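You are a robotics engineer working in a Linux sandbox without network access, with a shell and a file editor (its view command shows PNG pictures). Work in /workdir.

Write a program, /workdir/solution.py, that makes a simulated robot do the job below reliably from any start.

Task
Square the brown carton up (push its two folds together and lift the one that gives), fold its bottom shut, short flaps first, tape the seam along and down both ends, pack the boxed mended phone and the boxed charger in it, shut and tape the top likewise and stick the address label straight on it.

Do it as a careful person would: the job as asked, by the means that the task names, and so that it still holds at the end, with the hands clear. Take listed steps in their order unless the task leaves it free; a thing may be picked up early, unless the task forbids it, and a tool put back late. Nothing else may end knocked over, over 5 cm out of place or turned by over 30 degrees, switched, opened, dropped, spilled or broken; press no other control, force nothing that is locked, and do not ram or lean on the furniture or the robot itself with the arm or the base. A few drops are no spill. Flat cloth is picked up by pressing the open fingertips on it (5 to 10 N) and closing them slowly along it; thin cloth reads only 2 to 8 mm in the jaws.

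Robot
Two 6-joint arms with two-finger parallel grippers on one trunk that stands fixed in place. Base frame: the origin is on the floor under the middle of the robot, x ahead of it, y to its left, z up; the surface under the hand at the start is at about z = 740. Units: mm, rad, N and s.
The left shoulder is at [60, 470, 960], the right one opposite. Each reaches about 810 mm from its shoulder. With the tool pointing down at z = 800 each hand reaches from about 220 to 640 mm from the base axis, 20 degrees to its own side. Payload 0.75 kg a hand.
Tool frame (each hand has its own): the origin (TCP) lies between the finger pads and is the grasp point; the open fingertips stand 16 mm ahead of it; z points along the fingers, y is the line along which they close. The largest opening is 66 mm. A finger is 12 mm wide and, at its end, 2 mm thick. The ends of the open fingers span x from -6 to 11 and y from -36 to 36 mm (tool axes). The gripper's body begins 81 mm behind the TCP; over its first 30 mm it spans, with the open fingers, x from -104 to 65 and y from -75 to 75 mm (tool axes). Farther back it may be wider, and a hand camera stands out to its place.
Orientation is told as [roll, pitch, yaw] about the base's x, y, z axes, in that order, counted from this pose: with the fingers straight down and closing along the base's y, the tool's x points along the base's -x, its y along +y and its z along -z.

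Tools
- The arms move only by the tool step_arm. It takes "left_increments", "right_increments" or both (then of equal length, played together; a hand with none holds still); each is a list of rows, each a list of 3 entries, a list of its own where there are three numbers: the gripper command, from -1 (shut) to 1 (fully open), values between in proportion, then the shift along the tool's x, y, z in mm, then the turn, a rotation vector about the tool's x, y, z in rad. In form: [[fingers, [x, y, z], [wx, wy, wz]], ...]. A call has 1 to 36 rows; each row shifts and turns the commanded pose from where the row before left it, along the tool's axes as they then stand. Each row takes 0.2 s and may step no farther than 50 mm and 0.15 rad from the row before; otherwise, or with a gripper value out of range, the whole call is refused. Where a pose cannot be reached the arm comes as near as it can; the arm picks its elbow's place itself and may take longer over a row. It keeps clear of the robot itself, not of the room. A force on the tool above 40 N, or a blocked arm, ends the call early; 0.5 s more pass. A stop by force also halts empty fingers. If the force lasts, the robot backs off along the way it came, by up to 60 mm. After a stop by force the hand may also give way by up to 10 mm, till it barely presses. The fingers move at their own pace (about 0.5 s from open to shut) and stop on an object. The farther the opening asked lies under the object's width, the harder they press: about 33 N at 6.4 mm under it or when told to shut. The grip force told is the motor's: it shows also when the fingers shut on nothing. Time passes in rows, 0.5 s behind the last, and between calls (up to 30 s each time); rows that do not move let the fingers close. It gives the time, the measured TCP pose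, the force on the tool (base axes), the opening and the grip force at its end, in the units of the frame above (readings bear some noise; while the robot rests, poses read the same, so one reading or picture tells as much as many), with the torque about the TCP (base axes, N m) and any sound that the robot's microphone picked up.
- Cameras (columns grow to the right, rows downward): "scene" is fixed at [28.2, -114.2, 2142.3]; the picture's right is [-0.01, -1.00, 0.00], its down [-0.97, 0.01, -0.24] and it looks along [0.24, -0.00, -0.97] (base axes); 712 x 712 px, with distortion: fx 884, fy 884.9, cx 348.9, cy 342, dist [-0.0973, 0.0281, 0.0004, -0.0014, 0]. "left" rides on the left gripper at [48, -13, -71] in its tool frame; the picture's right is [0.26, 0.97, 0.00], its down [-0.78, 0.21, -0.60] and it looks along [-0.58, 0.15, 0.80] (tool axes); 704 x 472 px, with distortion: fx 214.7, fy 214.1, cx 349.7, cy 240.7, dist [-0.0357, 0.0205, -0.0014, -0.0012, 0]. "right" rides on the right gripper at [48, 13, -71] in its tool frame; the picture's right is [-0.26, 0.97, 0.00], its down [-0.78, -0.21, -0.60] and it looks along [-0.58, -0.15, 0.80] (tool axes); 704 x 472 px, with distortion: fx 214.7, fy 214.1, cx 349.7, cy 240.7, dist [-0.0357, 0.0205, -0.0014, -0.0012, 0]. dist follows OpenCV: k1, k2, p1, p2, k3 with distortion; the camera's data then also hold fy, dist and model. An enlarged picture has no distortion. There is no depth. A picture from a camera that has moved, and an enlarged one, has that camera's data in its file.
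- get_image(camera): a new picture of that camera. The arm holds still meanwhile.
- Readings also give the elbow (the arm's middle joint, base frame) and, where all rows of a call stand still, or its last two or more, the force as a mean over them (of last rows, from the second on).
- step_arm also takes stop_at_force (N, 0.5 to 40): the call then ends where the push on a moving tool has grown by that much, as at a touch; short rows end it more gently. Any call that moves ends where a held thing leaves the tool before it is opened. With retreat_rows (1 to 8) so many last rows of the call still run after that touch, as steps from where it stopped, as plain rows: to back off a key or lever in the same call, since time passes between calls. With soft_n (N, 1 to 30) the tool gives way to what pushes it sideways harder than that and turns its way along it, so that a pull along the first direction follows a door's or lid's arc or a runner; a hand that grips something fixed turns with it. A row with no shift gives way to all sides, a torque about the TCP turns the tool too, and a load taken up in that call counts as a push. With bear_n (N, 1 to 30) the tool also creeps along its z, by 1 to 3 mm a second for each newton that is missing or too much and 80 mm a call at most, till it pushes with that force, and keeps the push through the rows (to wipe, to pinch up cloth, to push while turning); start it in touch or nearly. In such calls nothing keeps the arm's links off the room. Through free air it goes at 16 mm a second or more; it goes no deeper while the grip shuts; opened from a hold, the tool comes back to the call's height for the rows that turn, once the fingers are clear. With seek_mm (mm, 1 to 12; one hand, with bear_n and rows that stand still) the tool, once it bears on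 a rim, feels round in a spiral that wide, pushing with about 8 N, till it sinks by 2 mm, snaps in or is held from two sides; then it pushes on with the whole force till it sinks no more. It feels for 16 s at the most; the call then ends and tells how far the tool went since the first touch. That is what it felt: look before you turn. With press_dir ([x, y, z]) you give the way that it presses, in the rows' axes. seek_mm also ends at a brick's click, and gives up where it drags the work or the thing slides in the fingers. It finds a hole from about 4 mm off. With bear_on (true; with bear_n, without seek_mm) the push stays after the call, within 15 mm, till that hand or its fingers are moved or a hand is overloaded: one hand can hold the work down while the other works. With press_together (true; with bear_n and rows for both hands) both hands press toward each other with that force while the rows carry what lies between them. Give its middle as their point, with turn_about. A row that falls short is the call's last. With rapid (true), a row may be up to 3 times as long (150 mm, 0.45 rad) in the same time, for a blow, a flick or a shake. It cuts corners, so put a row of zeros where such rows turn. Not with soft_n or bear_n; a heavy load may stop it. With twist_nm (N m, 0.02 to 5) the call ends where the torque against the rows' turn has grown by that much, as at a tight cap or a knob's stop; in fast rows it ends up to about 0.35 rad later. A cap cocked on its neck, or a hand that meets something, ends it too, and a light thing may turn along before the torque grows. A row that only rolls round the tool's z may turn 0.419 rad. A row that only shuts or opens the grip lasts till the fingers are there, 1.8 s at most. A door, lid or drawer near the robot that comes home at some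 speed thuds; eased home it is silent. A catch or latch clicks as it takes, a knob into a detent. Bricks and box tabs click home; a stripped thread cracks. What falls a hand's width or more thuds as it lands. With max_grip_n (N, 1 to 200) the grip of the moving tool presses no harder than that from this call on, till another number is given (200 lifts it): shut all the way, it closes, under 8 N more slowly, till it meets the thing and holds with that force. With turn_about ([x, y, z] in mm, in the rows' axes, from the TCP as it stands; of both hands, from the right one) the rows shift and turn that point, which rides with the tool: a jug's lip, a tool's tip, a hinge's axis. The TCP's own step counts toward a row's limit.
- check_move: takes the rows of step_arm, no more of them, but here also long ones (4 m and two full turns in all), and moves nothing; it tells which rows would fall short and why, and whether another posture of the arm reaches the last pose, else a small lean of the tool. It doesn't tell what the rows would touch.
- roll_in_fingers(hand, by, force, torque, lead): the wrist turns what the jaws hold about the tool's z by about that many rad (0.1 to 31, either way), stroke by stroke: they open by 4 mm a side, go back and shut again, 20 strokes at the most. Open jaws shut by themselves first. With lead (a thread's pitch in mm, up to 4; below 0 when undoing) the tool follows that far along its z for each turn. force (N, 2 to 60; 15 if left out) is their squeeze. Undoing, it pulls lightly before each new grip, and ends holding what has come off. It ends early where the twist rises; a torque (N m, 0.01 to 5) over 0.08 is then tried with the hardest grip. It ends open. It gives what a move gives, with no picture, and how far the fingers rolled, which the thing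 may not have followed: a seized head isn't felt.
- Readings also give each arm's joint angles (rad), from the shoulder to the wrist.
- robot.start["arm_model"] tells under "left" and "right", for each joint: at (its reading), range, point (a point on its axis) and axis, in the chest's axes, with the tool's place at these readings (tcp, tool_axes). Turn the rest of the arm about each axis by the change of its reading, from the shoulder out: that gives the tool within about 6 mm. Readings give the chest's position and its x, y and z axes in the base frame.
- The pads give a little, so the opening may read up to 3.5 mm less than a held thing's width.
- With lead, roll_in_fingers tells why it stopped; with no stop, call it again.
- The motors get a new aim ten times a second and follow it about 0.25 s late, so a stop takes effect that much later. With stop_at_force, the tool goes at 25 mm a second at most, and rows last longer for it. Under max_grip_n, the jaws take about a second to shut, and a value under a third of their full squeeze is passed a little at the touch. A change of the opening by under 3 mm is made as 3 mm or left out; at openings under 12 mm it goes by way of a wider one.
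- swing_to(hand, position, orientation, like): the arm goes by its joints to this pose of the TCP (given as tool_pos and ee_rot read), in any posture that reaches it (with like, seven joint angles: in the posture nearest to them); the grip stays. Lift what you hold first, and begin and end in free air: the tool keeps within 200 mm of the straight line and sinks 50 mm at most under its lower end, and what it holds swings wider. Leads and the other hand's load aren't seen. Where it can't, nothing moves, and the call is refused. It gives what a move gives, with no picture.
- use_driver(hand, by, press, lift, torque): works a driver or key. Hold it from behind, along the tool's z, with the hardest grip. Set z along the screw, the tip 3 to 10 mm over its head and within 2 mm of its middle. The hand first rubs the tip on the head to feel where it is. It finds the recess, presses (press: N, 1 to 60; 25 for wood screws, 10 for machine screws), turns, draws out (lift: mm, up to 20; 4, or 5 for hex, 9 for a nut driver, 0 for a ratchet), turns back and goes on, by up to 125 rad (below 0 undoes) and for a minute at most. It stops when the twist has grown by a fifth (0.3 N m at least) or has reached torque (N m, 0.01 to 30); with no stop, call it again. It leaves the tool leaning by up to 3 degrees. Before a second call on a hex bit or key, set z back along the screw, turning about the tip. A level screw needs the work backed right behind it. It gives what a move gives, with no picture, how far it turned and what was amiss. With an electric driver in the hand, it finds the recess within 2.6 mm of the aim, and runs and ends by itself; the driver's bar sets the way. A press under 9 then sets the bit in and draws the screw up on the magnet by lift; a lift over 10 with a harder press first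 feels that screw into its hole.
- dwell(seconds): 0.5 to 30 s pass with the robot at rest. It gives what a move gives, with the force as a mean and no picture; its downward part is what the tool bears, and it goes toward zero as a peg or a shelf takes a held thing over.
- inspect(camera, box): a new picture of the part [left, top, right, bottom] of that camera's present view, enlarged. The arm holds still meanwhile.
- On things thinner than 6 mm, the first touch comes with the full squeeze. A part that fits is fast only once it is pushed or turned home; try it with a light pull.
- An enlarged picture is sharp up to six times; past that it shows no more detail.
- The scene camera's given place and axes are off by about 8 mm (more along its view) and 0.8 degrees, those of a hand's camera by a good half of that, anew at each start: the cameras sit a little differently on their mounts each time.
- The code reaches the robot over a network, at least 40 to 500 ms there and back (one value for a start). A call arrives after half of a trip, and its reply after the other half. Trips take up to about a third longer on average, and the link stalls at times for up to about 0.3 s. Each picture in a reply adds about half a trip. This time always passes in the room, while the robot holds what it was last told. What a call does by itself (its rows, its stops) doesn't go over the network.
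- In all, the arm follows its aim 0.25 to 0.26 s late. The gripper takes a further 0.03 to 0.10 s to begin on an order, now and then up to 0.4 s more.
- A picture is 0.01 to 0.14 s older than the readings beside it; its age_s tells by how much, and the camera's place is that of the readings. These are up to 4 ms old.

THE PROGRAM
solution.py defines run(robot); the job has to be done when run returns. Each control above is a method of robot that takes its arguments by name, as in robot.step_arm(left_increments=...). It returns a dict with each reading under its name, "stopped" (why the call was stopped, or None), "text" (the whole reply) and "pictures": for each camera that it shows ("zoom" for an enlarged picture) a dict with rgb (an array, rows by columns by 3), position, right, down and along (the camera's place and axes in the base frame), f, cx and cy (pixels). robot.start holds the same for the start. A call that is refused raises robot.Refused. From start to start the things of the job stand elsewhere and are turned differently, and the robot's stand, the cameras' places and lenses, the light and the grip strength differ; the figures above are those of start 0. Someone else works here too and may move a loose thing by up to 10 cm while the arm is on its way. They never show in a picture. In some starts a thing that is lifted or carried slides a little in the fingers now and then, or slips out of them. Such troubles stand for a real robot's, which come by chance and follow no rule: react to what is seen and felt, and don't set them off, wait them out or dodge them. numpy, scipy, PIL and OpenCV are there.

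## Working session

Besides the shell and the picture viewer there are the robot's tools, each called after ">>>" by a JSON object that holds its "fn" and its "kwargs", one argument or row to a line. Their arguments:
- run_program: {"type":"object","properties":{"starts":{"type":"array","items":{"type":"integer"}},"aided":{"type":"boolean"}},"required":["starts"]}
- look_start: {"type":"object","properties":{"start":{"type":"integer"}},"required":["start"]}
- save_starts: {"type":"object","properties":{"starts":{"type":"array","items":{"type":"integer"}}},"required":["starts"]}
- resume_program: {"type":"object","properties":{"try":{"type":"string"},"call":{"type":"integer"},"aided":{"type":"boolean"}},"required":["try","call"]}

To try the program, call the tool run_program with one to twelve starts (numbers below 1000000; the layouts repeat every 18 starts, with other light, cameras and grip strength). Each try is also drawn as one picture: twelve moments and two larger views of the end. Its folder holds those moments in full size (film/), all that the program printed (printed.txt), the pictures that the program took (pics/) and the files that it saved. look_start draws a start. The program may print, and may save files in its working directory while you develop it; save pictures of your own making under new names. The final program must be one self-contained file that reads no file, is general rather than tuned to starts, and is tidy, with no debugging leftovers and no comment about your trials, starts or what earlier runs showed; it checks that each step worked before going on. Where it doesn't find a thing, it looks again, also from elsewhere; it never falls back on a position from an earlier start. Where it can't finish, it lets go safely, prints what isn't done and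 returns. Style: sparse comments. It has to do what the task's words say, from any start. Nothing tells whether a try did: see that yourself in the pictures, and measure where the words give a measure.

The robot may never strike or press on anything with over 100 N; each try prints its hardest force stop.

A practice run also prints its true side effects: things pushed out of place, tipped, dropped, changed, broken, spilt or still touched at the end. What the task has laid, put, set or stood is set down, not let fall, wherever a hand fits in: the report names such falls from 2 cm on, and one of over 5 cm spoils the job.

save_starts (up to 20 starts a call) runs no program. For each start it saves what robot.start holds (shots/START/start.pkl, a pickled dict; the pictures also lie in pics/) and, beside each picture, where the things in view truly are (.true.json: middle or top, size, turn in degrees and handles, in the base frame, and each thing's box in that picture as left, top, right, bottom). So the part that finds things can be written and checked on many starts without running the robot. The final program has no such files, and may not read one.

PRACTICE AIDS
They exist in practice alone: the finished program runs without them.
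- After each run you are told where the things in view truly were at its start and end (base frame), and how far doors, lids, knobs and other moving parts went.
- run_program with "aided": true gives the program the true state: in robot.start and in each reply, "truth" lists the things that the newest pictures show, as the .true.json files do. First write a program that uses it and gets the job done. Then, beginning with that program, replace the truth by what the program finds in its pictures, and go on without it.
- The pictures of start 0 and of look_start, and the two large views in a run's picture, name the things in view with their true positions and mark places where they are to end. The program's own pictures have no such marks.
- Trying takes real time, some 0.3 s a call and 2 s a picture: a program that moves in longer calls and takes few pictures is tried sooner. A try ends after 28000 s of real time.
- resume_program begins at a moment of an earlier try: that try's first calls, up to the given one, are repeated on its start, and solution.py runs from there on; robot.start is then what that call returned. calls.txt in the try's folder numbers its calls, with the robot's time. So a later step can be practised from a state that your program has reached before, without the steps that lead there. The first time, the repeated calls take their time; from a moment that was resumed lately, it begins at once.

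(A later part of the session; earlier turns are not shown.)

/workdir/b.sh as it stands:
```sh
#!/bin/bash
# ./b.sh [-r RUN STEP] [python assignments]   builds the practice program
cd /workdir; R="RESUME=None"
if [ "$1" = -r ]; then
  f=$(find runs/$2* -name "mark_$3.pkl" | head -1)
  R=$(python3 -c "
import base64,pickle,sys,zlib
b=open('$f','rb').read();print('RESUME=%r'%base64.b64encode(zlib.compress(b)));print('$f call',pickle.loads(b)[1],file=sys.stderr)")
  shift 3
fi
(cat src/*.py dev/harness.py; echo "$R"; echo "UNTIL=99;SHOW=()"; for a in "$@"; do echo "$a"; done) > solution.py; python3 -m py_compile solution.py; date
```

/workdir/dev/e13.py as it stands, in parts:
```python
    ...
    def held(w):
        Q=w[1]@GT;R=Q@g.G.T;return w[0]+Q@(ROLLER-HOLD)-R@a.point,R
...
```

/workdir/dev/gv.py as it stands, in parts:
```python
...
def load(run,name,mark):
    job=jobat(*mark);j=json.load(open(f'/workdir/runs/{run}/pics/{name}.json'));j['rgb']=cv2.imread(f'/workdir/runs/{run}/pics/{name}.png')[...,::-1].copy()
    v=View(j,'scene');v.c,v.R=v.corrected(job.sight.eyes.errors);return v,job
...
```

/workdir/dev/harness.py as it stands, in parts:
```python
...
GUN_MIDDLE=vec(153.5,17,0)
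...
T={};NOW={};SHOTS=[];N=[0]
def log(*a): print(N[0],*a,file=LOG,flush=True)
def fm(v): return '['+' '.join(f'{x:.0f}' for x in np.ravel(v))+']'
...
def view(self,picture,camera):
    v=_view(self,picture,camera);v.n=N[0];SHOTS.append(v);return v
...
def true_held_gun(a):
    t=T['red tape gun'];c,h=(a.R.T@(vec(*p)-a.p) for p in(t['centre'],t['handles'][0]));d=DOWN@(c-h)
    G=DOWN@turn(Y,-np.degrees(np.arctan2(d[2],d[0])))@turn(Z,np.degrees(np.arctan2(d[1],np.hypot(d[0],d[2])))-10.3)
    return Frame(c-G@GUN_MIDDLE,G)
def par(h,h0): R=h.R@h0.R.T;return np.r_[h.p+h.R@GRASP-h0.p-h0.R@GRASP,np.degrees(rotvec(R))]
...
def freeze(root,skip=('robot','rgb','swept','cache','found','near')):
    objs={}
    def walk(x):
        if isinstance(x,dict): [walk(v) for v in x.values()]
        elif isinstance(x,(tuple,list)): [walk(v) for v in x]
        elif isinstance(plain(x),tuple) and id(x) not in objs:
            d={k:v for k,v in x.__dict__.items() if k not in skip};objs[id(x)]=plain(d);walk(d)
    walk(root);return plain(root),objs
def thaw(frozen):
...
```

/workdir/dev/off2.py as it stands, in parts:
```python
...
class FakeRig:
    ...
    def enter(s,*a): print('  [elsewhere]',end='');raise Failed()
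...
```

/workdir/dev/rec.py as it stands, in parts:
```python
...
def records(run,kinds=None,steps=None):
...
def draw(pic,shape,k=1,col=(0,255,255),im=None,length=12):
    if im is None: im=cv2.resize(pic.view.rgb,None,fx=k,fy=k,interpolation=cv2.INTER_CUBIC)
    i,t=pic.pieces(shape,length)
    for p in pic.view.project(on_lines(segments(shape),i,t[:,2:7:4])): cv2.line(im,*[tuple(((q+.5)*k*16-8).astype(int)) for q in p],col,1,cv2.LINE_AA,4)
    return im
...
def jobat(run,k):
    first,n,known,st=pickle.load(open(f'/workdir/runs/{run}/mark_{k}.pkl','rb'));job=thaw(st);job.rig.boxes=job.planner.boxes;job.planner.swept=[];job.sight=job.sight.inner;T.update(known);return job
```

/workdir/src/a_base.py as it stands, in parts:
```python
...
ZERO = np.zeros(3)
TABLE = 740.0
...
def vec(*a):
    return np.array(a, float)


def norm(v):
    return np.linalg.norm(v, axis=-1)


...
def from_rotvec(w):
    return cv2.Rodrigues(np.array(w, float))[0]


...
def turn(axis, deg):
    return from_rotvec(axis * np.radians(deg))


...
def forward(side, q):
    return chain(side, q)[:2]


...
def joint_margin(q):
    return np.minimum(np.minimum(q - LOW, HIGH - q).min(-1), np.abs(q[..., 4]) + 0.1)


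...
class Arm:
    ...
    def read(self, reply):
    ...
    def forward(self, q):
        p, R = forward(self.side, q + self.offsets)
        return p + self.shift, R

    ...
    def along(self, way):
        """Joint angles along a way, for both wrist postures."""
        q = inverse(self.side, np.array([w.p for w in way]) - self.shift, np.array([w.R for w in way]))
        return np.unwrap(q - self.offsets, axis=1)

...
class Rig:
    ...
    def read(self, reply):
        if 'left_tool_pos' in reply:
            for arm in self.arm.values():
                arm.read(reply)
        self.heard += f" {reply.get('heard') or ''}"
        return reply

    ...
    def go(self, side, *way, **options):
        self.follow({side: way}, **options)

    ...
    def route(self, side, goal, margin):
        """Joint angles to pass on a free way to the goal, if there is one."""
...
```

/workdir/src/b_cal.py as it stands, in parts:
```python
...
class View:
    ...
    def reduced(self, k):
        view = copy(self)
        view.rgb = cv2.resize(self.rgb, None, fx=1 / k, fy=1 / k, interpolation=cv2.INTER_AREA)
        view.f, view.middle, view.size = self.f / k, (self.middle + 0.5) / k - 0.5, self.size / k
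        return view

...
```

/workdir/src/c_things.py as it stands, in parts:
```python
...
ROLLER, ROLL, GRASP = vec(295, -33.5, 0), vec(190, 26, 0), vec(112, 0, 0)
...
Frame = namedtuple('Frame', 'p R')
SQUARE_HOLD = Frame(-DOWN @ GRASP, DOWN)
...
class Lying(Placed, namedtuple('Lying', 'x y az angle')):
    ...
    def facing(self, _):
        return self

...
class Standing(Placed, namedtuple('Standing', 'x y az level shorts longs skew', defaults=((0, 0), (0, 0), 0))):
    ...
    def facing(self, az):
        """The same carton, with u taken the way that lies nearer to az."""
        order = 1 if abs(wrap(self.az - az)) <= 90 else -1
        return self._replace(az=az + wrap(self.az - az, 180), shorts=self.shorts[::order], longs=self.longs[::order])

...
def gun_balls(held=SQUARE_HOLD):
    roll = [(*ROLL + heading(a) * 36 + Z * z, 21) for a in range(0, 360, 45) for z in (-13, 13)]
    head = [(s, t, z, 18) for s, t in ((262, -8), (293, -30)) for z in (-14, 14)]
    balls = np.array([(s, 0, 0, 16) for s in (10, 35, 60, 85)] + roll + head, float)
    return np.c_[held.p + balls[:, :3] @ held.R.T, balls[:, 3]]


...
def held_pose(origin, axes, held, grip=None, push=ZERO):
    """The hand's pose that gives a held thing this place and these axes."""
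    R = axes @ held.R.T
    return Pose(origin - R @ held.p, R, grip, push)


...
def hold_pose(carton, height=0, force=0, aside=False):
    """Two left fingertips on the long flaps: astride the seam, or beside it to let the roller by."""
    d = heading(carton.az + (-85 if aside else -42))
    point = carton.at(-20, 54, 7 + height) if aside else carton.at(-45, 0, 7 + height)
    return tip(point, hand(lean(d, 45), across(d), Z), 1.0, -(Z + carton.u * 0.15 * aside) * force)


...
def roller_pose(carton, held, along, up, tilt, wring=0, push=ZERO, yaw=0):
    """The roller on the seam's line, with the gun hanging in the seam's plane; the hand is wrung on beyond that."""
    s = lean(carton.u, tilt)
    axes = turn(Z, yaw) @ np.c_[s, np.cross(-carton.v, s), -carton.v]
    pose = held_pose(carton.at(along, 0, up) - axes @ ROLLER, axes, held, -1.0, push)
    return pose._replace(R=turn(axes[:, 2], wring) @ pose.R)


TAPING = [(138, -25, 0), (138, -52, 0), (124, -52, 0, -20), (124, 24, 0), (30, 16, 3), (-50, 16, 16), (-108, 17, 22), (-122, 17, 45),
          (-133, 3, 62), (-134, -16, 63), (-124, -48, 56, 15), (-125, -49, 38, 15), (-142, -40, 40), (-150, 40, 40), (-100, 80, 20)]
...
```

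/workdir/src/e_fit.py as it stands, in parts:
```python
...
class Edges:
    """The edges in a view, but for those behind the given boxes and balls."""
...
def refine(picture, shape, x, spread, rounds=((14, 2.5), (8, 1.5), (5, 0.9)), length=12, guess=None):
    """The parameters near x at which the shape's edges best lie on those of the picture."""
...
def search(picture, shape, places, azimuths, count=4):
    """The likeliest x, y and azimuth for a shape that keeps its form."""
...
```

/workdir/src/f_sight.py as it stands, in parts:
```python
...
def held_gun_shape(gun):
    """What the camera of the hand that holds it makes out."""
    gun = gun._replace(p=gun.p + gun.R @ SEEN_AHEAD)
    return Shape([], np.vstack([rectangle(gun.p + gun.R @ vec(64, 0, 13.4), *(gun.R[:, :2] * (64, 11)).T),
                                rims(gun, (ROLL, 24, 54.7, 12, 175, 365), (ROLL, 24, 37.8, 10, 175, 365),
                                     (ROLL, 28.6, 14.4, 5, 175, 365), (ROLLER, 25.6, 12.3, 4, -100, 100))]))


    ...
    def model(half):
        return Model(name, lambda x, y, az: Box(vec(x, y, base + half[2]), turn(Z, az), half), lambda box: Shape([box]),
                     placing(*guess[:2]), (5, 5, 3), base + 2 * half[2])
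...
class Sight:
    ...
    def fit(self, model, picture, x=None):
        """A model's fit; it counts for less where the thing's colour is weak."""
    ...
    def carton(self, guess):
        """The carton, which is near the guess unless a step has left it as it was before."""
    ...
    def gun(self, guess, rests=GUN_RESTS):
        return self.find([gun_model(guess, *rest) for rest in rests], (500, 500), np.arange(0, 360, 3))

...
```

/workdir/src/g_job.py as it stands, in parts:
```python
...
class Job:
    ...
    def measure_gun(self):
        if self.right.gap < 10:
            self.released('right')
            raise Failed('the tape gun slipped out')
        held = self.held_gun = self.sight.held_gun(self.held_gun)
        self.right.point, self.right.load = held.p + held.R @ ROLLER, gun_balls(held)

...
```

View /workdir/pics/m.png

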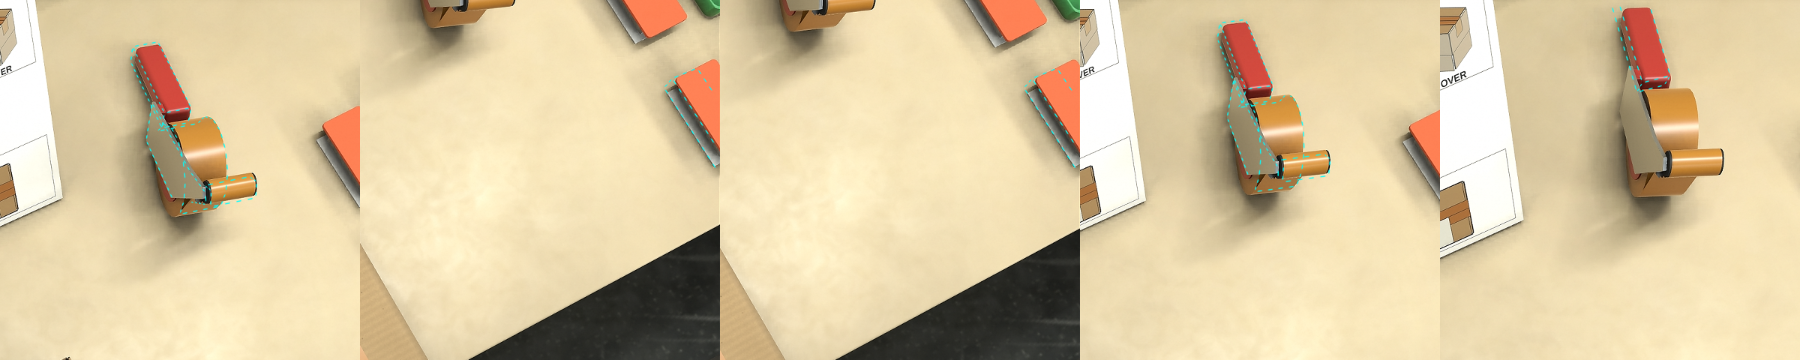

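```bash
cd /workdir; python3 - <<'E'
import sys;sys.path.insert(0,'dev');from sub import sub
sub('''        """A model's fit; it counts for less where the thing's colour is weak."""''','''        """A model's fit; it counts for less where the thing's colour is weak, or little of the gun is in view."""''')
sub("""        return fit._replace(score=fit.score * np.clip(share, 0, 1) ** 0.5)
""","""        shown = fit.weight / 20 if model.name == 'gun' else 1
        return fit._replace(score=fit.score * np.clip(share, 0, 1) ** 0.5 * np.clip(shown, 0, 1))
""")
E
cd dev; cat > /tmp/v.py <<'E'
exec(open('off2.py').read())
def lift2(gun,keys,held=SQUARE_HOLD):
    way=[]
    for roll,pitch,yaw,*shift in keys:
        axes = gun.R @ turn(Z, yaw) @ turn(Y, pitch) @ turn(X, roll)
        low = 29 * abs(axes[2, 2]) + 12 * norm(axes[2, :2])
        roller = vec(*(gun.p + gun.R @ ROLLER)[:2], TABLE + low) + vec(*shift or ZERO)
        way.append(held_pose(roller - axes @ ROLLER, axes, held))
    return way
B=[(0, 0, 0), (0, 6, 0), (15, 14, 0), (30, 20, -4), (45, 24, -8), (55, 26, -12), (62, 28, -16),(65, 30, -20, -20, 10, 35)]
for name,top,last in (('old',[(80, 50, -25, -70, 60, 100), (90, 75, -25, -110, 130, 170)],(-150,40,40)),('new',[(80,32,-22,-40,40,70)],(-150,40,55)),('new2',[(80,32,-22,-30,50,80),(90,32,-20,-30,120,120)],(-150,40,55))):
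  print(name)
  for run in ('098_start20','098_start25','098_start30','098_start31','098_start32','098_start33'):
    o=[]
    for k in (7,17):
        job=jobat(run,k+1);rig=job.rig;a=rig.arm['right'];c=job.carton.facing(0);l=rig.arm['left']
        a.load=gun_balls();a.weight=4.3;a.aim=a.aim._replace(grip=-1.)
        tap=[roller_pose(c,SQUARE_HOLD,*k) for k in TAPING[:-2]+[last]]
        q=max(a.along(tap),key=lambda q:joint_margin(q).min());a.q_aim=q[-1];m0=joint_margin(q[-1])
        hp=hold_pose(c,aside=True);l.q_aim=max(l.along([hp]),key=lambda q:joint_margin(q).min())[0];l.aim=l.aim._replace(grip=1.)
        way=lift2(job.gun_home,B+top)[::-1]
        q=max(a.along(way), key=lambda q: min(joint_margin(q).min(), 0.25) - 0.01 * np.abs(q[0] - a.q_aim).sum())
        for mg in (30,15,4):
            w=rig.route('right',q[0],mg)
            if w: break
        qq=np.vstack([np.linspace(i,j,6) for i,j in zip([a.q_aim]+w,w)]);p,R=a.forward(qq)
        com=p+R@(SQUARE_HOLD.p+SQUARE_HOLD.R@vec(170,15,0));s=R@SQUARE_HOLD.R[:,0]
        side=com[:,1]<c.y-110
        o.append(f'm{m0:.2f},{joint_margin(q).min():.2f} mg{mg} n{len(w)} com{com[:,2].max()-740:.0f}/{com[side,2].max()-740:.0f} pitch{np.degrees(np.arcsin(-s[:,2])).max():.0f} flip{int(a.q_aim[4]*q[0][4]<0)}')
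    print(' ',run[-2:],fm((job.gun_home.p+job.gun_home.R@GUN_MIDDLE)[:2]),' | '.join(o))
E
python3 /tmp/v.py
```

```text
old
  20 [391 -371] m0.48,0.58 mg30 n3 com367/357 pitch75 flip0 | m0.33,0.58 mg30 n2 com343/315 pitch75 flip0
  25 [449 -520] m0.51,0.41 mg30 n2 com373/370 pitch75 flip0 | m0.36,0.41 mg30 n2 com344/344 pitch75 flip0
  30 [437 -573] m0.49,0.35 mg30 n2 com387/376 pitch75 flip0 | m0.34,0.35 mg30 n2 com345/345 pitch75 flip0
  31 [340 -371] m0.49,0.54 mg30 n3 com368/359 pitch75 flip0 | m0.32,0.54 mg30 n1 com315/315 pitch75 flip0
  32 [345 -422] m0.50,0.55 mg30 n3 com368/365 pitch75 flip0 | m0.31,0.55 mg30 n1 com315/315 pitch75 flip0
  33 [491 -522] m0.47,0.41 mg30 n2 com372/368 pitch75 flip0 | m0.35,0.41 mg30 n2 com344/344 pitch75 flip0
new
  20 [391 -371] m0.37,0.58 mg30 n2 com360/317 pitch35 flip0 | m0.23,0.58 mg30 n2 com274/233 pitch35 flip0
  25 [449 -520] m0.38,0.45 mg30 n2 com365/340 pitch35 flip0 | m0.25,0.45 mg30 n2 com288/270 pitch35 flip0
  30 [437 -573] m0.36,0.41 mg30 n2 com368/340 pitch35 flip0 | m0.22,0.41 mg30 n2 com291/271 pitch35 flip0
  31 [340 -371] m0.36,0.54 mg30 n2 com340/306 pitch35 flip0 | m0.22,0.54 mg30 n2 com272/253 pitch35 flip0
  32 [345 -422] m0.37,0.55 mg30 n2 com338/303 pitch35 flip0 | m0.19,0.55 mg30 n2 com273/253 pitch35 flip0
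  33 [491 -522] m0.35,0.41 mg30 n2 com377/350 pitch35 flip0 | m0.24,0.41 mg30 n2 com288/271 pitch35 flip0
new2Traceback (most recent call last):
  File "/tmp/v.py", line 29, in <module>
    o.append(f'm{m0:.2f},{joint_margin(q).min():.2f} mg{mg} n{len(w)} com{com[:,2].max()-740:.0f}/{com[side,2].max()-740:.0f} pitch{np.degrees(np.arcsin(-s[:,2])).max():.0f} flip{int(a.q_aim[4]*q[0][4]<0)}')
                                                                                                   ~~~~~~~~~~~~~~~^^
    return umr_maximum(a, axis, None, out, keepdims, initial, where)
ValueError: zero-size array to reduction operation maximum which has no identity
```

```bash
cd /workdir && python3 - <<'E'
import sys;sys.path.insert(0,'dev');from sub import sub
sub('''def lift_way(gun, held=SQUARE_HOLD):
    """Rolls the gun up on its head, since it would swing in the fingers if it were lifted flat."""
    way = []
    for roll, pitch, yaw, *shift in [(0, 0, 0), (0, 6, 0), (15, 14, 0), (30, 20, -4), (45, 24, -8), (55, 26, -12), (62, 28, -16),
                                     (65, 30, -20, -20, 10, 35), (80, 50, -25, -70, 60, 100), (90, 75, -25, -110, 130, 170)]:
''','''# The gun's roll, pitch and yaw, and its roller's shift.
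ROLLING = [(0, 0, 0), (0, 6, 0), (15, 14, 0), (30, 20, -4), (45, 24, -8), (55, 26, -12), (62, 28, -16), (65, 30, -20, -20, 10, 35)]
LIFTING = ROLLING + [(80, 50, -25, -70, 60, 100), (90, 75, -25, -110, 130, 170)]
LOWERING = [(80, 32, -22, -40, 40, 70)] + ROLLING[::-1]


def lift_way(gun, keys=LIFTING, held=SQUARE_HOLD):
    """Rolls the gun on its head, since it would swing in the fingers if it were held flat in the air."""
    way = []
    for roll, pitch, yaw, *shift in keys:
''')
sub("""        rig.enter('right', lift_way(self.gun_home, self.held_gun)[::-1])
        self.measure_gun()
        way = lift_way(self.gun_home, self.held_gun)[::-1]
        rig.go('right', *way[:4], step=15)
        self.right.weight = 2.5
        rig.go('right', *way[4:], step=12)
        self.measure_gun()
        rig.go('right', lift_way(self.gun_home, self.held_gun)[0], step=5, twist=0.05)
""","""        rig.enter('right', lift_way(self.gun_home, LOWERING, self.held_gun))
        self.measure_gun()
        way = lift_way(self.gun_home, LOWERING, self.held_gun)
        rig.go('right', *way[:3], step=15)
        self.right.weight = 2.5
        rig.go('right', *way[3:], step=12)
        self.measure_gun()
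        rig.go('right', lift_way(self.gun_home, LOWERING, self.held_gun)[-1], step=5, twist=0.05)
""")
sub("(-142, -40, 40, wring / 2), (-150, 40, 40), step=10)","(-142, -40, 40, wring / 2), (-150, 40, 55), step=10)")
sub("(-142, -40, 40), (-150, 40, 40), (-100, 80, 20)]","(-142, -40, 40), (-150, 40, 55), (-100, 80, 55)]")
E
./b.sh -r 098_start33 17 'TRIES=2'
```

```text
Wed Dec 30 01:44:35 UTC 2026runs/098_start33/mark_17.pkl call 512
```

>>> {"fn": "resume_program", "kwargs": {
  "try": "098_start33",
  "call": 512,
  "aided": true
}}

```text
start 33: the program ran to its end; ended at 1587 s after 165 calls; force stops 0; side effects: none; picture: runs/100_start33/film.png
truly, at the start (base frame, mm): brown carton middle [512.0, -139.0, 742.0], turned -91.0 degrees; boxed mended phone middle [450.0, 66.0, 765.0], turned 14.0 degrees; brown carton inside top [468.0, -138.0, 818.0], turned -91.0 degrees; boxed charger middle [419.0, 203.0, 755.0], turned 89.0 degrees; address label middle [587.0, 74.0, 815.0], turned -85.0 degrees; brown carton back bottom flap middle [421.0, -288.0, 751.0], turned to 0.0 degrees (shut 90.0, open 0.0); brown carton front bottom flap middle [424.0, -138.0, 742.0], turned to 0.0 degrees (shut 90.0, open 0.0); brown carton left bottom flap middle [428.0, -103.0, 748.0], turned to 0.0 degrees (shut 90.0, open 0.0); label feeder middle [613.0, 76.0, 777.0], turned -85.0 degrees; brown carton back wall middle [510.0, -289.0, 751.0], turned to 178.0 degrees (shut 90.0, open 0.0); brown carton left wall middle [513.0, -104.0, 748.0], turned to 2.0 degrees (shut 90.0, open 0.0); grey caddy middle [491.0, 390.0, 764.0], turned -90.0 degrees; brown carton back top flap middle [599.0, -290.0, 751.0], turned to 0.0 degrees (shut 90.0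, open 0.0); brown carton front top flap middle [601.0, -140.0, 742.0], turned to 0.0 degrees (shut 90.0, open 0.0); brown carton left top flap middle [598.0, -105.0, 748.0], turned to 0.0 degrees (shut 90.0, open 0.0); red tape gun middle [494.0, -521.0, 769.0], turned 10.0 degrees
truly, at the end (base frame, mm): brown carton middle [407.0, -232.0, 792.0], turned -179.0 degrees; boxed mended phone middle [417.0, -154.0, 770.0], turned -89.0 degrees; brown carton inside top [406.0, -155.0, 748.0], turned -179.0 degrees; boxed charger middle [364.0, -154.0, 762.0], turned 91.0 degrees; address label middle [399.0, -127.0, 845.0], turned -90.0 degrees; orange press pad middle [415.0, -704.0, 767.0], turned -90.0 degrees; press pad rest middle [415.0, -704.0, 752.0], turned -90.0 degrees
truly, parts that move: brown carton back bottom flap turns from 90 (shut) to 0 (open) degrees: 0 at the start, 0 to 90.4 on the way, 90 at the end; brown carton front bottom flap turns from 90 (shut) to 0 (open) degrees: 0 at the start, -1 to 90.4 on the way, 90 at the end; brown carton left bottom flap turns from 90 (shut) to 0 (open) degrees: 0 at the start, 0 to 155.1 on the way, 89.7 at the end; brown carton back wall turns from 90 (shut) to 0 (open) degrees: 178 at the start, 45 to 178 on the way, 92.5 at the end; brown carton left wall turns from 90 (shut) to 0 (open) degrees: 2 at the start, 2 to 135 on the way, 87.5 at the end; brown carton back top flap turns from 90 (shut) to 0 (open) degrees: 0 at the start, -36.3 to 90.4 on the way, 90.4 at the end; brown carton front top flap turns from 90 (shut) to 0 (open) degrees: 0 at the start, -48.8 to 90.4 on the way, 90.3 at the end; brown carton left top flap turns from 90 (shut) to 0 (open) degrees: 0 at the start, 0 to 153.9 on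 the way, 93.3 at the end
  @600 step 17 Trying again: stopped in row 4 (right hand): the held thing left the tool; the commanded pose is now the measured one
label [-3 28 2] skew -1.0 0
calls 677 cpu 31
```

```bash
cd /workdir && grep -A22 "^59[0-9] .*snap *$" runs/100*/log.txt | cut -c1-150 | tail -24; grep "SEE gun\|FAILED" runs/100*/log.txt | cut -c1-150;  ./b.sh -r 098_start34 7 'TRIES=2' 'UNTIL=9'
```

```text
592 step 1 t1394 r[178 -156 957] e[-5 1 -0] F[-4 -0 -12] Ty0.68 g22.9 snap 
593 step 4 t1396 r[159 -158 974] e[-3 -2 -2] F[3 2 -10] Ty0.27 g23.1  
594 step 4 t1398 r[132 -158 1003] e[-3 -1 -2] F[3 4 -9] Ty0.29 g23.1  
595 step 2 t1399 r[119 -158 1018] e[-2 -0 -1] F[4 4 -8] Ty0.28 g23.1  
596 step 4 t1401 r[176 -189 1048] e[-1 4 1] F[1 1 -9] Ty0.24 g23.1  
597 step 3 t1402 r[203 -233 1043] e[-3 3 1] F[0 1 -8] Ty0.24 g22.9  
598 step 4 t1404 r[315 -266 1043] e[-4 2 -2] F[-4 1 -3] Ty0.31 g22.9  
599 step 4 t1406 r[408 -349 1011] e[-5 2 -4] F[-3 2 -4] Ty0.25 g22.9  
600 step 4 t1408 r[463 -469 956] e[49 -125 -57] F[-1 1 0] Ty-0.03 g0.0  stopped in row 4 (right hand): the held thing left the tool; the commanded pos
600 FAILED stopped in row 4 (right hand): the held thing left the tool; the commanded pose is now the measured one check:332<play:360<play:2461<glide:
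602 step 9 t1412 l[378 -88 941] e[-0 1 -2] F[-5 6 -0] Ty-0.01 g65.5  
604 step 9 t1416 r[461 -470 1036] e[-1 -1 1] F[-0 -0 -3] Ty0.01 g0.0  
605 step 29 t1423 l[224 571 1142] e[-1 -1 1] F[2 2 4] Ty-0.15 g65.5  
607 step 15 t1428 r[224 -566 1141] e[0 -1 1] F[2 -1 4] Ty0.12 g0.0  
609 SEE carton S(402,-156,1) z842 s[90 90] l[90 90] k-2.4 sc0.58 err[-1 -1 -0] true k-2.5 0.2s
609 SEE taped True 0.0s
609 DONE S(402,-156,1) z842 s[90 90] l[90 90] k-2.4
609 ==== STEP 18 stick the label on
610 SEE carton S(402,-156,0) z842 s[90 90] l[90 90] k-2.5 sc0.59 err[-1 -1 -1] true k-2.5 0.2s
611 SEE label [587 70 815] 5 sc0.82 err[-0 -4 0 -0] 0.0s
612 SEE label_at 4.6 0.2s
613 step 1 t1434 l[224 571 1141] e[-1 -1 -1] F[-1 1 -1] Ty-0.07 g32.5  
614 step 16 t1438 l[512 167 984] e[0 -0 1] F[-4 2 1] Ty0.11 g32.5  
513 SEE gun [485 -518 769] 9 n1 t0 sc0.65 true[489 -518 769] 10 tilt0 0.1s
600 FAILED stopped in row 4 (right hand): the held thing left the tool; the commanded pose is now the measured one check:332<play:360<play:2461<glide:
661 SEE gun [551 -444 769] -38 n1 t0 sc0.63 true[554 -442 769] -37 tilt0 10.7s
677 SEE gun [473 -524 769] 8 n1 t0 sc0.65 true[476 -524 769] 9 tilt0 9.2s
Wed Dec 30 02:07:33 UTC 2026runs/098_start34/mark_7.pkl call 254
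```

>>> {"fn": "resume_program", "kwargs": {
  "try": "098_start34",
  "call": 254,
  "aided": true
}}

```text
start 34: the program ran to its end; ended at 811 s after 144 calls; force stops 0; side effects: none; picture: runs/101_start34/film.png
truly, at the start (base frame, mm): brown carton middle [434.0, -3.0, 742.0], turned -96.0 degrees; boxed mended phone middle [260.0, 162.0, 765.0], turned -105.0 degrees; brown carton inside top [390.0, 2.0, 818.0], turned -96.0 degrees; boxed charger middle [272.0, 303.0, 755.0], turned -68.0 degrees; address label middle [426.0, 205.0, 815.0], turned -78.0 degrees; brown carton front bottom flap middle [346.0, 7.0, 742.0], turned to 0.0 degrees (shut 90.0, open 0.0); brown carton back bottom flap middle [330.0, -142.0, 751.0], turned to 0.0 degrees (shut 90.0, open 0.0); brown carton left bottom flap middle [354.0, 41.0, 748.0], turned to 0.0 degrees (shut 90.0, open 0.0); brown carton back wall middle [418.0, -152.0, 751.0], turned to 178.0 degrees (shut 90.0, open 0.0); brown carton left wall middle [438.0, 32.0, 748.0], turned to 2.0 degrees (shut 90.0, open 0.0); label feeder middle [451.0, 211.0, 777.0], turned -78.0 degrees; brown carton front top flap middle [523.0, -12.0, 742.0], turned to 0.0 degrees (shut 90.0, open 0.0); brown carton left top flap middle [523.0, 23.0, 748.0], turned to 0.0 degrees (shut 90.0, open 0.0); brown carton back top flap middle [507.0, -161.0, 751.0], turned to 0.0 degrees (shut 90.0, open 0.0); grey caddy middle [341.0, 490.0, 764.0], turned -90.0 degrees; leaflet middle [699.0, -163.0, 873.0], turned -92.0 degrees
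truly, at the end (base frame, mm): brown carton middle [370.0, -218.0, 866.0], turned 0.0 degrees; boxed mended phone middle [387.0, 326.0, 765.0], turned 0.0 degrees; brown carton inside top [370.0, -142.0, 911.0], turned 0.0 degrees; boxed charger middle [298.0, 462.0, 759.0], turned -30.0 degrees; address label middle [426.0, 206.0, 815.0], turned -78.0 degrees; orange press pad middle [265.0, -604.0, 767.0], turned -90.0 degrees; press pad rest middle [265.0, -604.0, 752.0], turned -90.0 degrees; cracked black glass middle [274.0, -708.0, 768.0], turned -90.0 degrees; bare display middle [258.0, -708.0, 766.0], turned -90.0 degrees; red dust blower middle [400.0, 655.0, 800.0], turned -90.0 degrees; red tape gun middle [333.0, -434.0, 769.0], turned 5.0 degrees; grey caddy middle [341.0, 490.0, 764.0], turned -90.0 degrees; orange press pad middle [440.0, -604.0, 767.0], turned -90.0 degrees; display rest middle [258.0, -754.0, 752.0], turned -90.0 degrees; cracked gold glass middle [274.0, -800.0, 768.0], turned -90.0 degrees; bare display middle [258.0, -800.0, 766.0], turned -90.0 degrees
truly, parts that move: brown carton front bottom flap turns from 90 (shut) to 0 (open) degrees: 0 at the start, 0 to 90.5 on the way, 90.3 at the end; brown carton back bottom flap turns from 90 (shut) to 0 (open) degrees: 0 at the start, 0 to 90.4 on the way, 90.4 at the end; brown carton left bottom flap turns from 90 (shut) to 0 (open) degrees: 0 at the start, 0 to 155.7 on the way, 94.6 at the end; brown carton back wall turns from 90 (shut) to 0 (open) degrees: 178 at the start, 45 to 178 on the way, 92.4 at the end; brown carton left wall turns from 90 (shut) to 0 (open) degrees: 2 at the start, 2 to 135 on the way, 87.6 at the end; brown carton front top flap turns from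 90 (shut) to 0 (open) degrees: 0 at the start, -0.4 to 3 on the way, 0.2 at the end; brown carton left top flap turns from 90 (shut) to 0 (open) degrees: 0 at the start, 0 to 5.4 on the way, 1.2 at the end; brown carton back top flap turns from 90 (shut) to 0 (open) degrees: 0 at the start, -2.2 to 4.5 on the way, 1.6 at the end
  @346 step 7 Trying again: stopped (right hand): the held thing left the tool; the commanded pose is now the measured one
calls 398 cpu 56
```

```bash
cd /workdir && grep -B3 "SEE gun\|FAILED" runs/101*/log.txt | cut -c1-150; grep -n -B14 -A8 "FAILED" runs/098_start27/log.txt | cut -c1-170
```

```text
254 ==== STEP 7 tape the bottom
255 SEE gun [346 -418 769] 10 n1 t0 sc0.64 true[344 -421 769] 10 tilt0 0.1s
--
344 step 1 t668 r[316 -366 1045] e[-1 1 -2] F[-3 2 -5] Ty0.26 g23.0  
345 step 3 t670 r[313 -368 958] e[-3 -1 3] F[2 -1 2] Ty0.00 g16.0  
346 swing_to stopped (right hand): the held thing left the tool; the commanded pose is now the measured one None
346 FAILED stopped (right hand): the held thing left the tool; the commanded pose is now the measured one check:332<swing:325<travel:476<enter:485<ret
--
357 SEE taped True 0.0s
357 DONE S(375,-139,1) z916 s[90 90] l[90 90] k2.4
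357 ==== STEP 8 put the tape gun back
360 SEE gun [324 -341 786] -31 n0 t1 sc0.44 true[323 -344 786] -30 tilt90 11.0s
--
363 SEE confirm gun[43] 0.1s
364 step 36 t720 r[430 -501 940] e[-0 -3 1] F[0 -1 -3] Ty-0.11 g0.0  
365 step 22 t725 r[229 -569 1144] e[-1 -1 2] F[0 -1 -2] Ty-0.14 g0.0  
369 SEE gun [412 -474 786] -38 n0 t1 sc0.40 true[408 -476 786] -39 tilt90 11.6s
--
377 step 1 t749 r[340 -392 785] e[-1 1 -2] F[-3 -3 2] Ty-0.02 g55.7  
378 step 3 t751 r[348 -340 846] e[-0 -0 -0] F[-0 -1 -4] Ty-0.06 g55.7  
379 step 13 t754 r[230 -567 1142] e[1 0 0] F[3 -0 3] Ty-0.13 g55.7  
383 SEE gun [428 -447 769] -29 n1 t0 sc0.64 true[425 -450 769] -29 tilt0 12.1s
--
392 step 1 t795 r[235 -455 785] e[0 0 16] F[1 0 4] Ty0.11 g56.4  
393 step 3 t796 r[238 -456 865] e[4 -1 16] F[0 2 -4] Ty-0.09 g56.4  
394 step 10 t799 r[231 -566 1159] e[2 1 18] F[1 -0 -3] Ty-0.05 g56.4  
398 SEE gun [335 -431 769] 5 n1 t0 sc0.68 true[333 -434 769] 5 tilt0 10.5s
484-558 step 4 t1085 r[140 -153 995] e[-2 -0 -4] F[1 -1 -1] Ty0.31 g21.8  
485-559 step 4 t1087 r[127 -154 981] e[-2 -2 -5] F[2 1 -0] Ty0.31 g21.8  
486-560 step 4 t1088 r[114 -155 968] e[-2 -2 -5] F[0 0 0] Ty0.33 g21.8  
487-561 step 1 t1089 r[111 -155 964] e[-1 -2 -5] F[1 1 1] Ty0.34 g21.8  
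488-562 step 3 t1090 r[108 -155 944] e[-2 -3 -4] F[-0 -1 1] Ty0.38 g21.8  
489-563 SEE held_gun [-14 -0 3 -0 7 2] sc0.63 true[-11 -2 -0 -0 1 -0] roller err[-2 23 -6] 0.4s
490-564 step 4 t1092 r[111 -158 942] e[-3 -1 -8] F[-2 -3 -4] Ty0.32 g21.8  
491-565 step 2 t1093 r[115 -154 945] e[0 -0 -5] F[-3 -3 2] Ty0.46 g21.8  
492-566 step 1 t1094 r[114 -159 944] e[-4 -2 -9] F[-2 2 0] Ty0.69 g21.8  
493-567 step 1 t1095 r[113 -159 944] e[-5 -2 -11] F[-3 2 -2] Ty0.80 g22.4  
494-568 step 1 t1096 r[113 -159 943] e[-5 -2 -12] F[-4 1 1] Ty0.91 g23.1  
495-569 step 1 t1096 r[113 -159 943] e[-6 -2 -14] F[-3 2 -0] Ty0.96 g23.8  
496-570 step 4 t1098 r[116 -153 936] e[-7 6 -6] F[-10 -3 3] Ty0.70 g23.8  
497-571 step 3 t1099 r[125 -151 932] e[-8 6 -6] F[-10 -3 3] Ty0.76 g23.8  
498:571 FAILED no tape was laid on the end wall tape_wall:2284<lay_tape:2328<tape:2309<<lambda>:1806<step:2556
499-572 step 11 t1102 l[377 -89 941] e[-0 -0 -0] F[-5 6 0] Ty-0.03 g66.0  
500-573 step 4 t1103 r[130 -152 968] e[0 1 -0] F[-1 -1 -12] Ty0.25 g23.8  
501-574 step 4 t1105 r[131 -151 1015] e[2 1 1] F[1 1 -10] Ty0.27 g23.8  
502-575 step 28 t1111 l[218 571 1137] e[0 -0 1] F[3 1 3] Ty-0.10 g66.0  
503-577 step 4 t1113 r[218 -131 1078] e[-1 1 -2] F[-4 -3 -2] Ty0.30 g23.8  
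504-578 step 4 t1115 r[314 -157 1119] e[-1 1 -1] F[-5 -2 -4] Ty0.30 g23.8 snap 
505-579 step 4 t1116 r[404 -233 1132] e[0 1 -1] F[-5 1 -4] Ty0.27 g23.4  
506-580 step 4 t1117 r[462 -358 1120] e[-0 1 -1] F[-5 2 -4] Ty0.15 g22.1  
```

```bash
cd /workdir/dev; cat > /tmp/v.py <<'E'
import glob,re
n=0
for f in sorted(glob.glob('/workdir/runs/09[1-9]*/log.txt')+glob.glob('/workdir/runs/1*/log.txt')):
    for l in open(f):
        m=re.search(r'SEE held_gun \[(.*?)\] sc(\S+) true\[(.*?)\] roller err\[(.*?)\]',l)
        if m:
            n+=1;e=[float(k) for k in m.group(4).split()]
            if max(map(abs,e))>9: print(f.split('/')[-2],l.strip())
print(n)
exec(open('off2.py').read())
rs=[r for r in records('098_start27',['held_gun'],[17])]
ims=[]
for r in rs[3:5]:
    v=r['views'][0];a=r['arm']['right'];h=r['result']
    im=draw(Edges(v),held_gun_shape(Frame(a.p+a.R@h.p,a.R@h.R)),1.3,length=7);ims.append(im)
cv2.imwrite('../pics/m.png',np.hstack(ims)[...,::-1])
E
python3 /tmp/v.py
```

```text
091_start18 330 SEE held_gun [-11 0 0 0 -1 -0] sc0.65 true[0 5 -1 0 1 1] roller err[12 2 3] 0.4s
091_start18 512 SEE held_gun [-4 0 1 0 -0 0] sc0.62 true[-1 -6 -1 -0 -0 1] roller err[10 -1 -1] 0.4s
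091_start18 592 SEE held_gun [-12 0 0 -0 -0 -0] sc0.64 true[-0 5 -2 0 1 0] roller err[13 -1 2] 0.4s
095_start23 295 SEE held_gun [-27 -1 1 -0 9 4] sc0.58 true[-14 -3 -3 0 4 0] roller err[4 21 -13] 0.4s
095_start23 328 SEE held_gun [-33 1 4 0 12 0] sc0.58 true[-22 3 2 -0 11 -1] roller err[12 -5 -1] 0.4s
095_start23 632 SEE held_gun [-28 0 3 0 11 -0] sc0.59 true[-18 2 3 -0 11 -1] roller err[10 -4 -0] 0.4s
095_start27 296 SEE held_gun [-8 -0 1 -0 4 2] sc0.60 true[-9 -2 -1 0 -0 -0] roller err[-3 15 -2] 0.4s
095_start29 301 SEE held_gun [-7 0 -2 -0 -4 0] sc0.66 true[5 0 -1 -0 -3 1] roller err[11 5 4] 0.4s
095_start29 565 SEE held_gun [-7 0 -2 -0 -3 1] sc0.65 true[5 0 -1 -0 -2 0] roller err[12 3 3] 0.5s
098_start20 642 SEE held_gun [-9 -0 0 -0 4 1] sc0.62 true[-8 0 -5 -0 3 -1] roller err[-3 11 -5] 0.4s
098_start27 231 SEE held_gun [-4 0 3 0 2 1] sc0.68 true[-1 -1 -3 0 0 0] roller err[1 11 -2] 0.4s
098_start27 287 SEE held_gun [-7 -0 1 -0 4 2] sc0.61 true[-9 -2 0 -0 0 -1] roller err[-5 11 -2] 0.4s
098_start27 563 SEE held_gun [-14 -0 3 -0 7 2] sc0.63 true[-11 -2 -0 -0 1 -0] roller err[-2 23 -6] 0.4s
098_start27 632 SEE held_gun [-14 -0 29 0 -4 0] sc0.70 true[-9 -0 20 0 -8 -1] roller err[-8 24 -2] 0.4s
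098_start27 665 SEE held_gun [-9 -0 24 0 -3 1] sc0.65 true[-11 -1 22 0 -7 -0] roller err[-6 15 -2] 0.4s
255
```

View /workdir/pics/m.png

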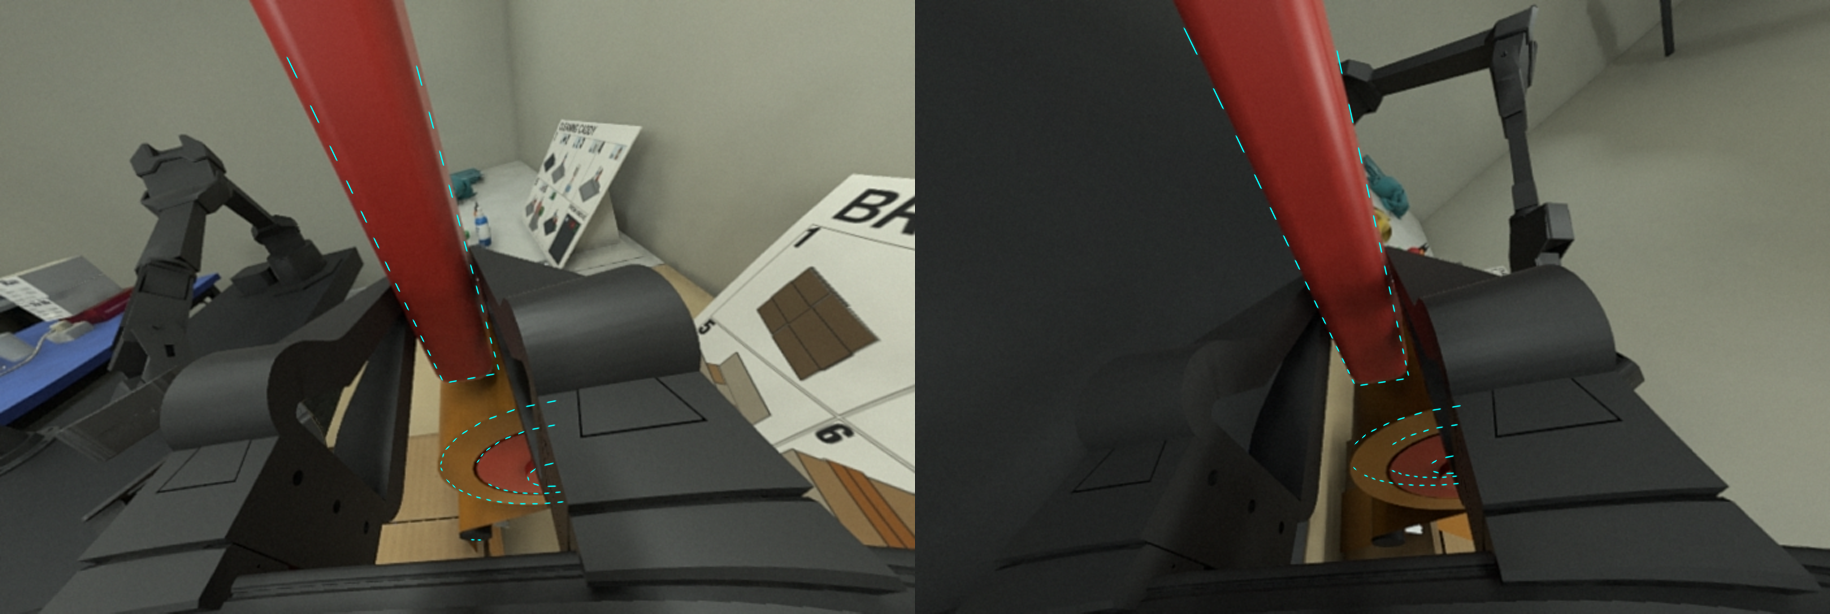

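```bash
cd /workdir/dev; cat > /tmp/v.py <<'E'
exec(open('off2.py').read())
cases=[]
for run in ('098_start27','095_start23','095_start27','098_start20','091_start18'):
    for r in records(run,['held_gun']):
        a=r['arm']['right']
        if 'red tape gun' not in r['truth']: continue
        T.update(r['truth']);t=true_held_gun(a);h=r['result']
        e=a.R@(h.p+h.R@ROLLER-t.p-t.R@ROLLER)
        if abs(e[1])>9: cases.append((run,r,t))
for run,r,t in cases:
    a=r['arm']['right'];v=r['views'][0];held=r['args'][0]
    coarse, fine = Edges(v.reduced(4)), Edges(v.reduced(2));spread=(6, 2, 6, 1, 4, 5)
    def make(*x):
        R = from_rotvec(np.radians(x[3:]));return Frame(R @ held.p + x[:3], R @ held.R)
    def seen(*x):
        p, R = make(*x);return held_gun_shape(Frame(a.p + a.R @ p, a.R @ R))
    o=[]
    for dx, dz, pitch in product((0, -12, 12), (0, 12), (0, -10, 10)):
        start = vec(dx, 0, dz, 0, pitch, 0)
        x = refine(coarse, seen, start, spread, rounds=((10, 1.5), (5, 0.8)), length=10).x
        fit = refine(fine, seen, x, spread, rounds=((6, 1.2), (4, 0.8)), length=7, guess=start)
        o.append((fit.score,fit.weight,par(make(*fit.x),SQUARE_HOLD)))
    print(run,r['step'],'prev',fm(par(held,SQUARE_HOLD)),'true',fm(par(t,SQUARE_HOLD)),'got',fm(par(r['result'],SQUARE_HOLD)))
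    print('   first',f'{o[0][0]:.2f}',fm(o[0][2][[0,2,4]]),' | '.join(f'{s:.2f} {w:.0f} {fm(p[[0,2,4]])}' for s,w,p in sorted(o,key=lambda k:-k[0])[:6]))
E
python3 /tmp/v.py
```

```text
098_start27 7 prev [0 0 0 0 0 0] true [-1 -1 -3 0 0 0] got [-4 0 3 0 2 1]
   first 0.64 [-1 1 -1] 0.68 23 [-4 3 2] | 0.66 25 [-2 2 0] | 0.66 25 [-2 2 -0] | 0.64 24 [-3 2 -0] | 0.64 23 [-2 2 1] | 0.64 23 [-1 1 -1]
098_start27 7 prev [-8 0 2 0 1 -0] true [-9 -2 0 -0 0 -1] got [-7 -0 1 -0 4 2]
   first 0.57 [-5 -0 2] 0.61 20 [-7 1 4] | 0.60 21 [-7 1 3] | 0.60 17 [-11 3 6] | 0.59 22 [-10 4 -1] | 0.58 20 [-4 -1 2] | 0.57 20 [-5 -0 2]
098_start27 17 prev [-10 0 2 0 2 -1] true [-11 -2 -0 -0 1 -0] got [-14 -0 3 -0 7 2]
   first 0.59 [-6 -1 3] 0.63 18 [-14 3 7] | 0.61 20 [-10 1 5] | 0.61 19 [-14 3 7] | 0.61 20 [-10 1 5] | 0.59 20 [-6 -1 3] | 0.59 22 [-18 9 -3]
098_start27 17 prev [-5 0 26 0 -8 -0] true [-9 -0 20 0 -8 -1] got [-14 -0 29 0 -4 0]
   first 0.66 [-9 25 -9] 0.70 23 [-14 29 -4] | 0.67 24 [-12 28 -4] | 0.66 26 [-9 25 -9] | 0.66 26 [-10 26 -9] | 0.65 24 [-12 28 -6] | 0.60 26 [-8 24 -11]
098_start27 17 prev [-14 -0 29 0 -4 0] true [-11 -1 22 0 -7 -0] got [-9 -0 24 0 -3 1]
   first 0.62 [-9 24 -3] 0.65 24 [-6 22 -5] | 0.64 25 [-6 22 -7] | 0.63 21 [-28 45 -5] | 0.62 22 [-9 24 -3] | 0.61 21 [-9 24 -3] | 0.60 17 [-15 29 6]
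095_start23 7 prev [-14 0 -2 0 4 -0] true [-14 -3 -3 0 4 0] got [-27 -1 1 -0 9 4]
   first 0.54 [-18 -2 4] 0.58 16 [-27 1 9] | 0.57 18 [-19 -1 4] | 0.57 19 [-27 4 1] | 0.56 17 [-20 -2 7] | 0.56 19 [-26 4 1] | 0.56 16 [-21 -1 8]
095_start27 7 prev [-7 0 1 0 1 -0] true [-9 -2 -1 0 -0 -0] got [-8 -0 1 -0 4 2]
   first 0.56 [-5 -1 2] 0.60 18 [-12 2 6] | 0.60 19 [-7 -0 4] | 0.60 20 [-8 1 4] | 0.59 19 [-8 0 4] | 0.59 21 [-11 4 -0] | 0.58 22 [-18 9 -4]
098_start20 17 prev [-6 0 0 0 2 -1] true [-8 0 -5 -0 3 -1] got [-9 -0 0 -0 4 1]
   first 0.55 [-5 -1 2] 0.62 20 [-9 0 4] | 0.57 21 [-9 1 1] | 0.57 21 [-4 -2 2] | 0.56 19 [-11 1 5] | 0.56 21 [-4 -2 2] | 0.56 18 [-10 1 4]
```

```bash
cd /workdir/dev; cat > /tmp/b1.py <<'E'
exec(open('off2.py').read())
out=[]
for d in sorted(glob.glob('/workdir/runs/08[47]_*')+glob.glob('/workdir/runs/09[158]_*')):
    run=os.path.basename(d)
    try: rs=records(run,['held_gun'])
    except Exception as e: print(run,e);continue
    for r in rs:
        a=r['arm']['right']
        if 'red tape gun' not in r['truth'] or r['result'] is None: continue
        T.update(r['truth']);t=true_held_gun(a);v=r['views'][0];v.rgb=None
        out.append((run,r['step'],r['i'],freeze(a),freeze(v),tuple(r['args'][0]),tuple(t),tuple(r['result'])))
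pickle.dump(out,open('/tmp/hg.pkl','wb'));print(len(out))
E
python3 /tmp/b1.py
cat > /tmp/b2.py <<'E'
exec(open('off2.py').read())
D=pickle.load(open('/tmp/hg.pkl','rb'));res=[]
for run,step,i,a,v,held,t,got in D:
    a=thaw(a);v=thaw(v);v.rgb=cv2.imread(v.path)[...,::-1].copy();held=Frame(*held)
    coarse, fine = Edges(v.reduced(4)), Edges(v.reduced(2));spread=(6, 2, 6, 1, 4, 5)
    def make(*x):
        R = from_rotvec(np.radians(x[3:]));return Frame(R @ held.p + x[:3], R @ held.R)
    def seen(*x):
        p, R = make(*x);return held_gun_shape(Frame(a.p + a.R @ p, a.R @ R))
    o=[]
    for dx, dz, pitch in product((0, -12, 12), (0, 12), (0, -10, 10)):
        start = vec(dx, 0, dz, 0, pitch, 0)
        x = refine(coarse, seen, start, spread, rounds=((10, 1.5), (5, 0.8)), length=10).x
        fit = refine(fine, seen, x, spread, rounds=((6, 1.2), (4, 0.8)), length=7, guess=start)
        o.append(tuple(fit))
    res.append(o)
pickle.dump(res,open('/tmp/hg_fits.pkl','wb'))
E
time python3 /tmp/b2.py
```

```text
398
real	2m49.926s
user	2m47.806s
sys	0m0.232s
```

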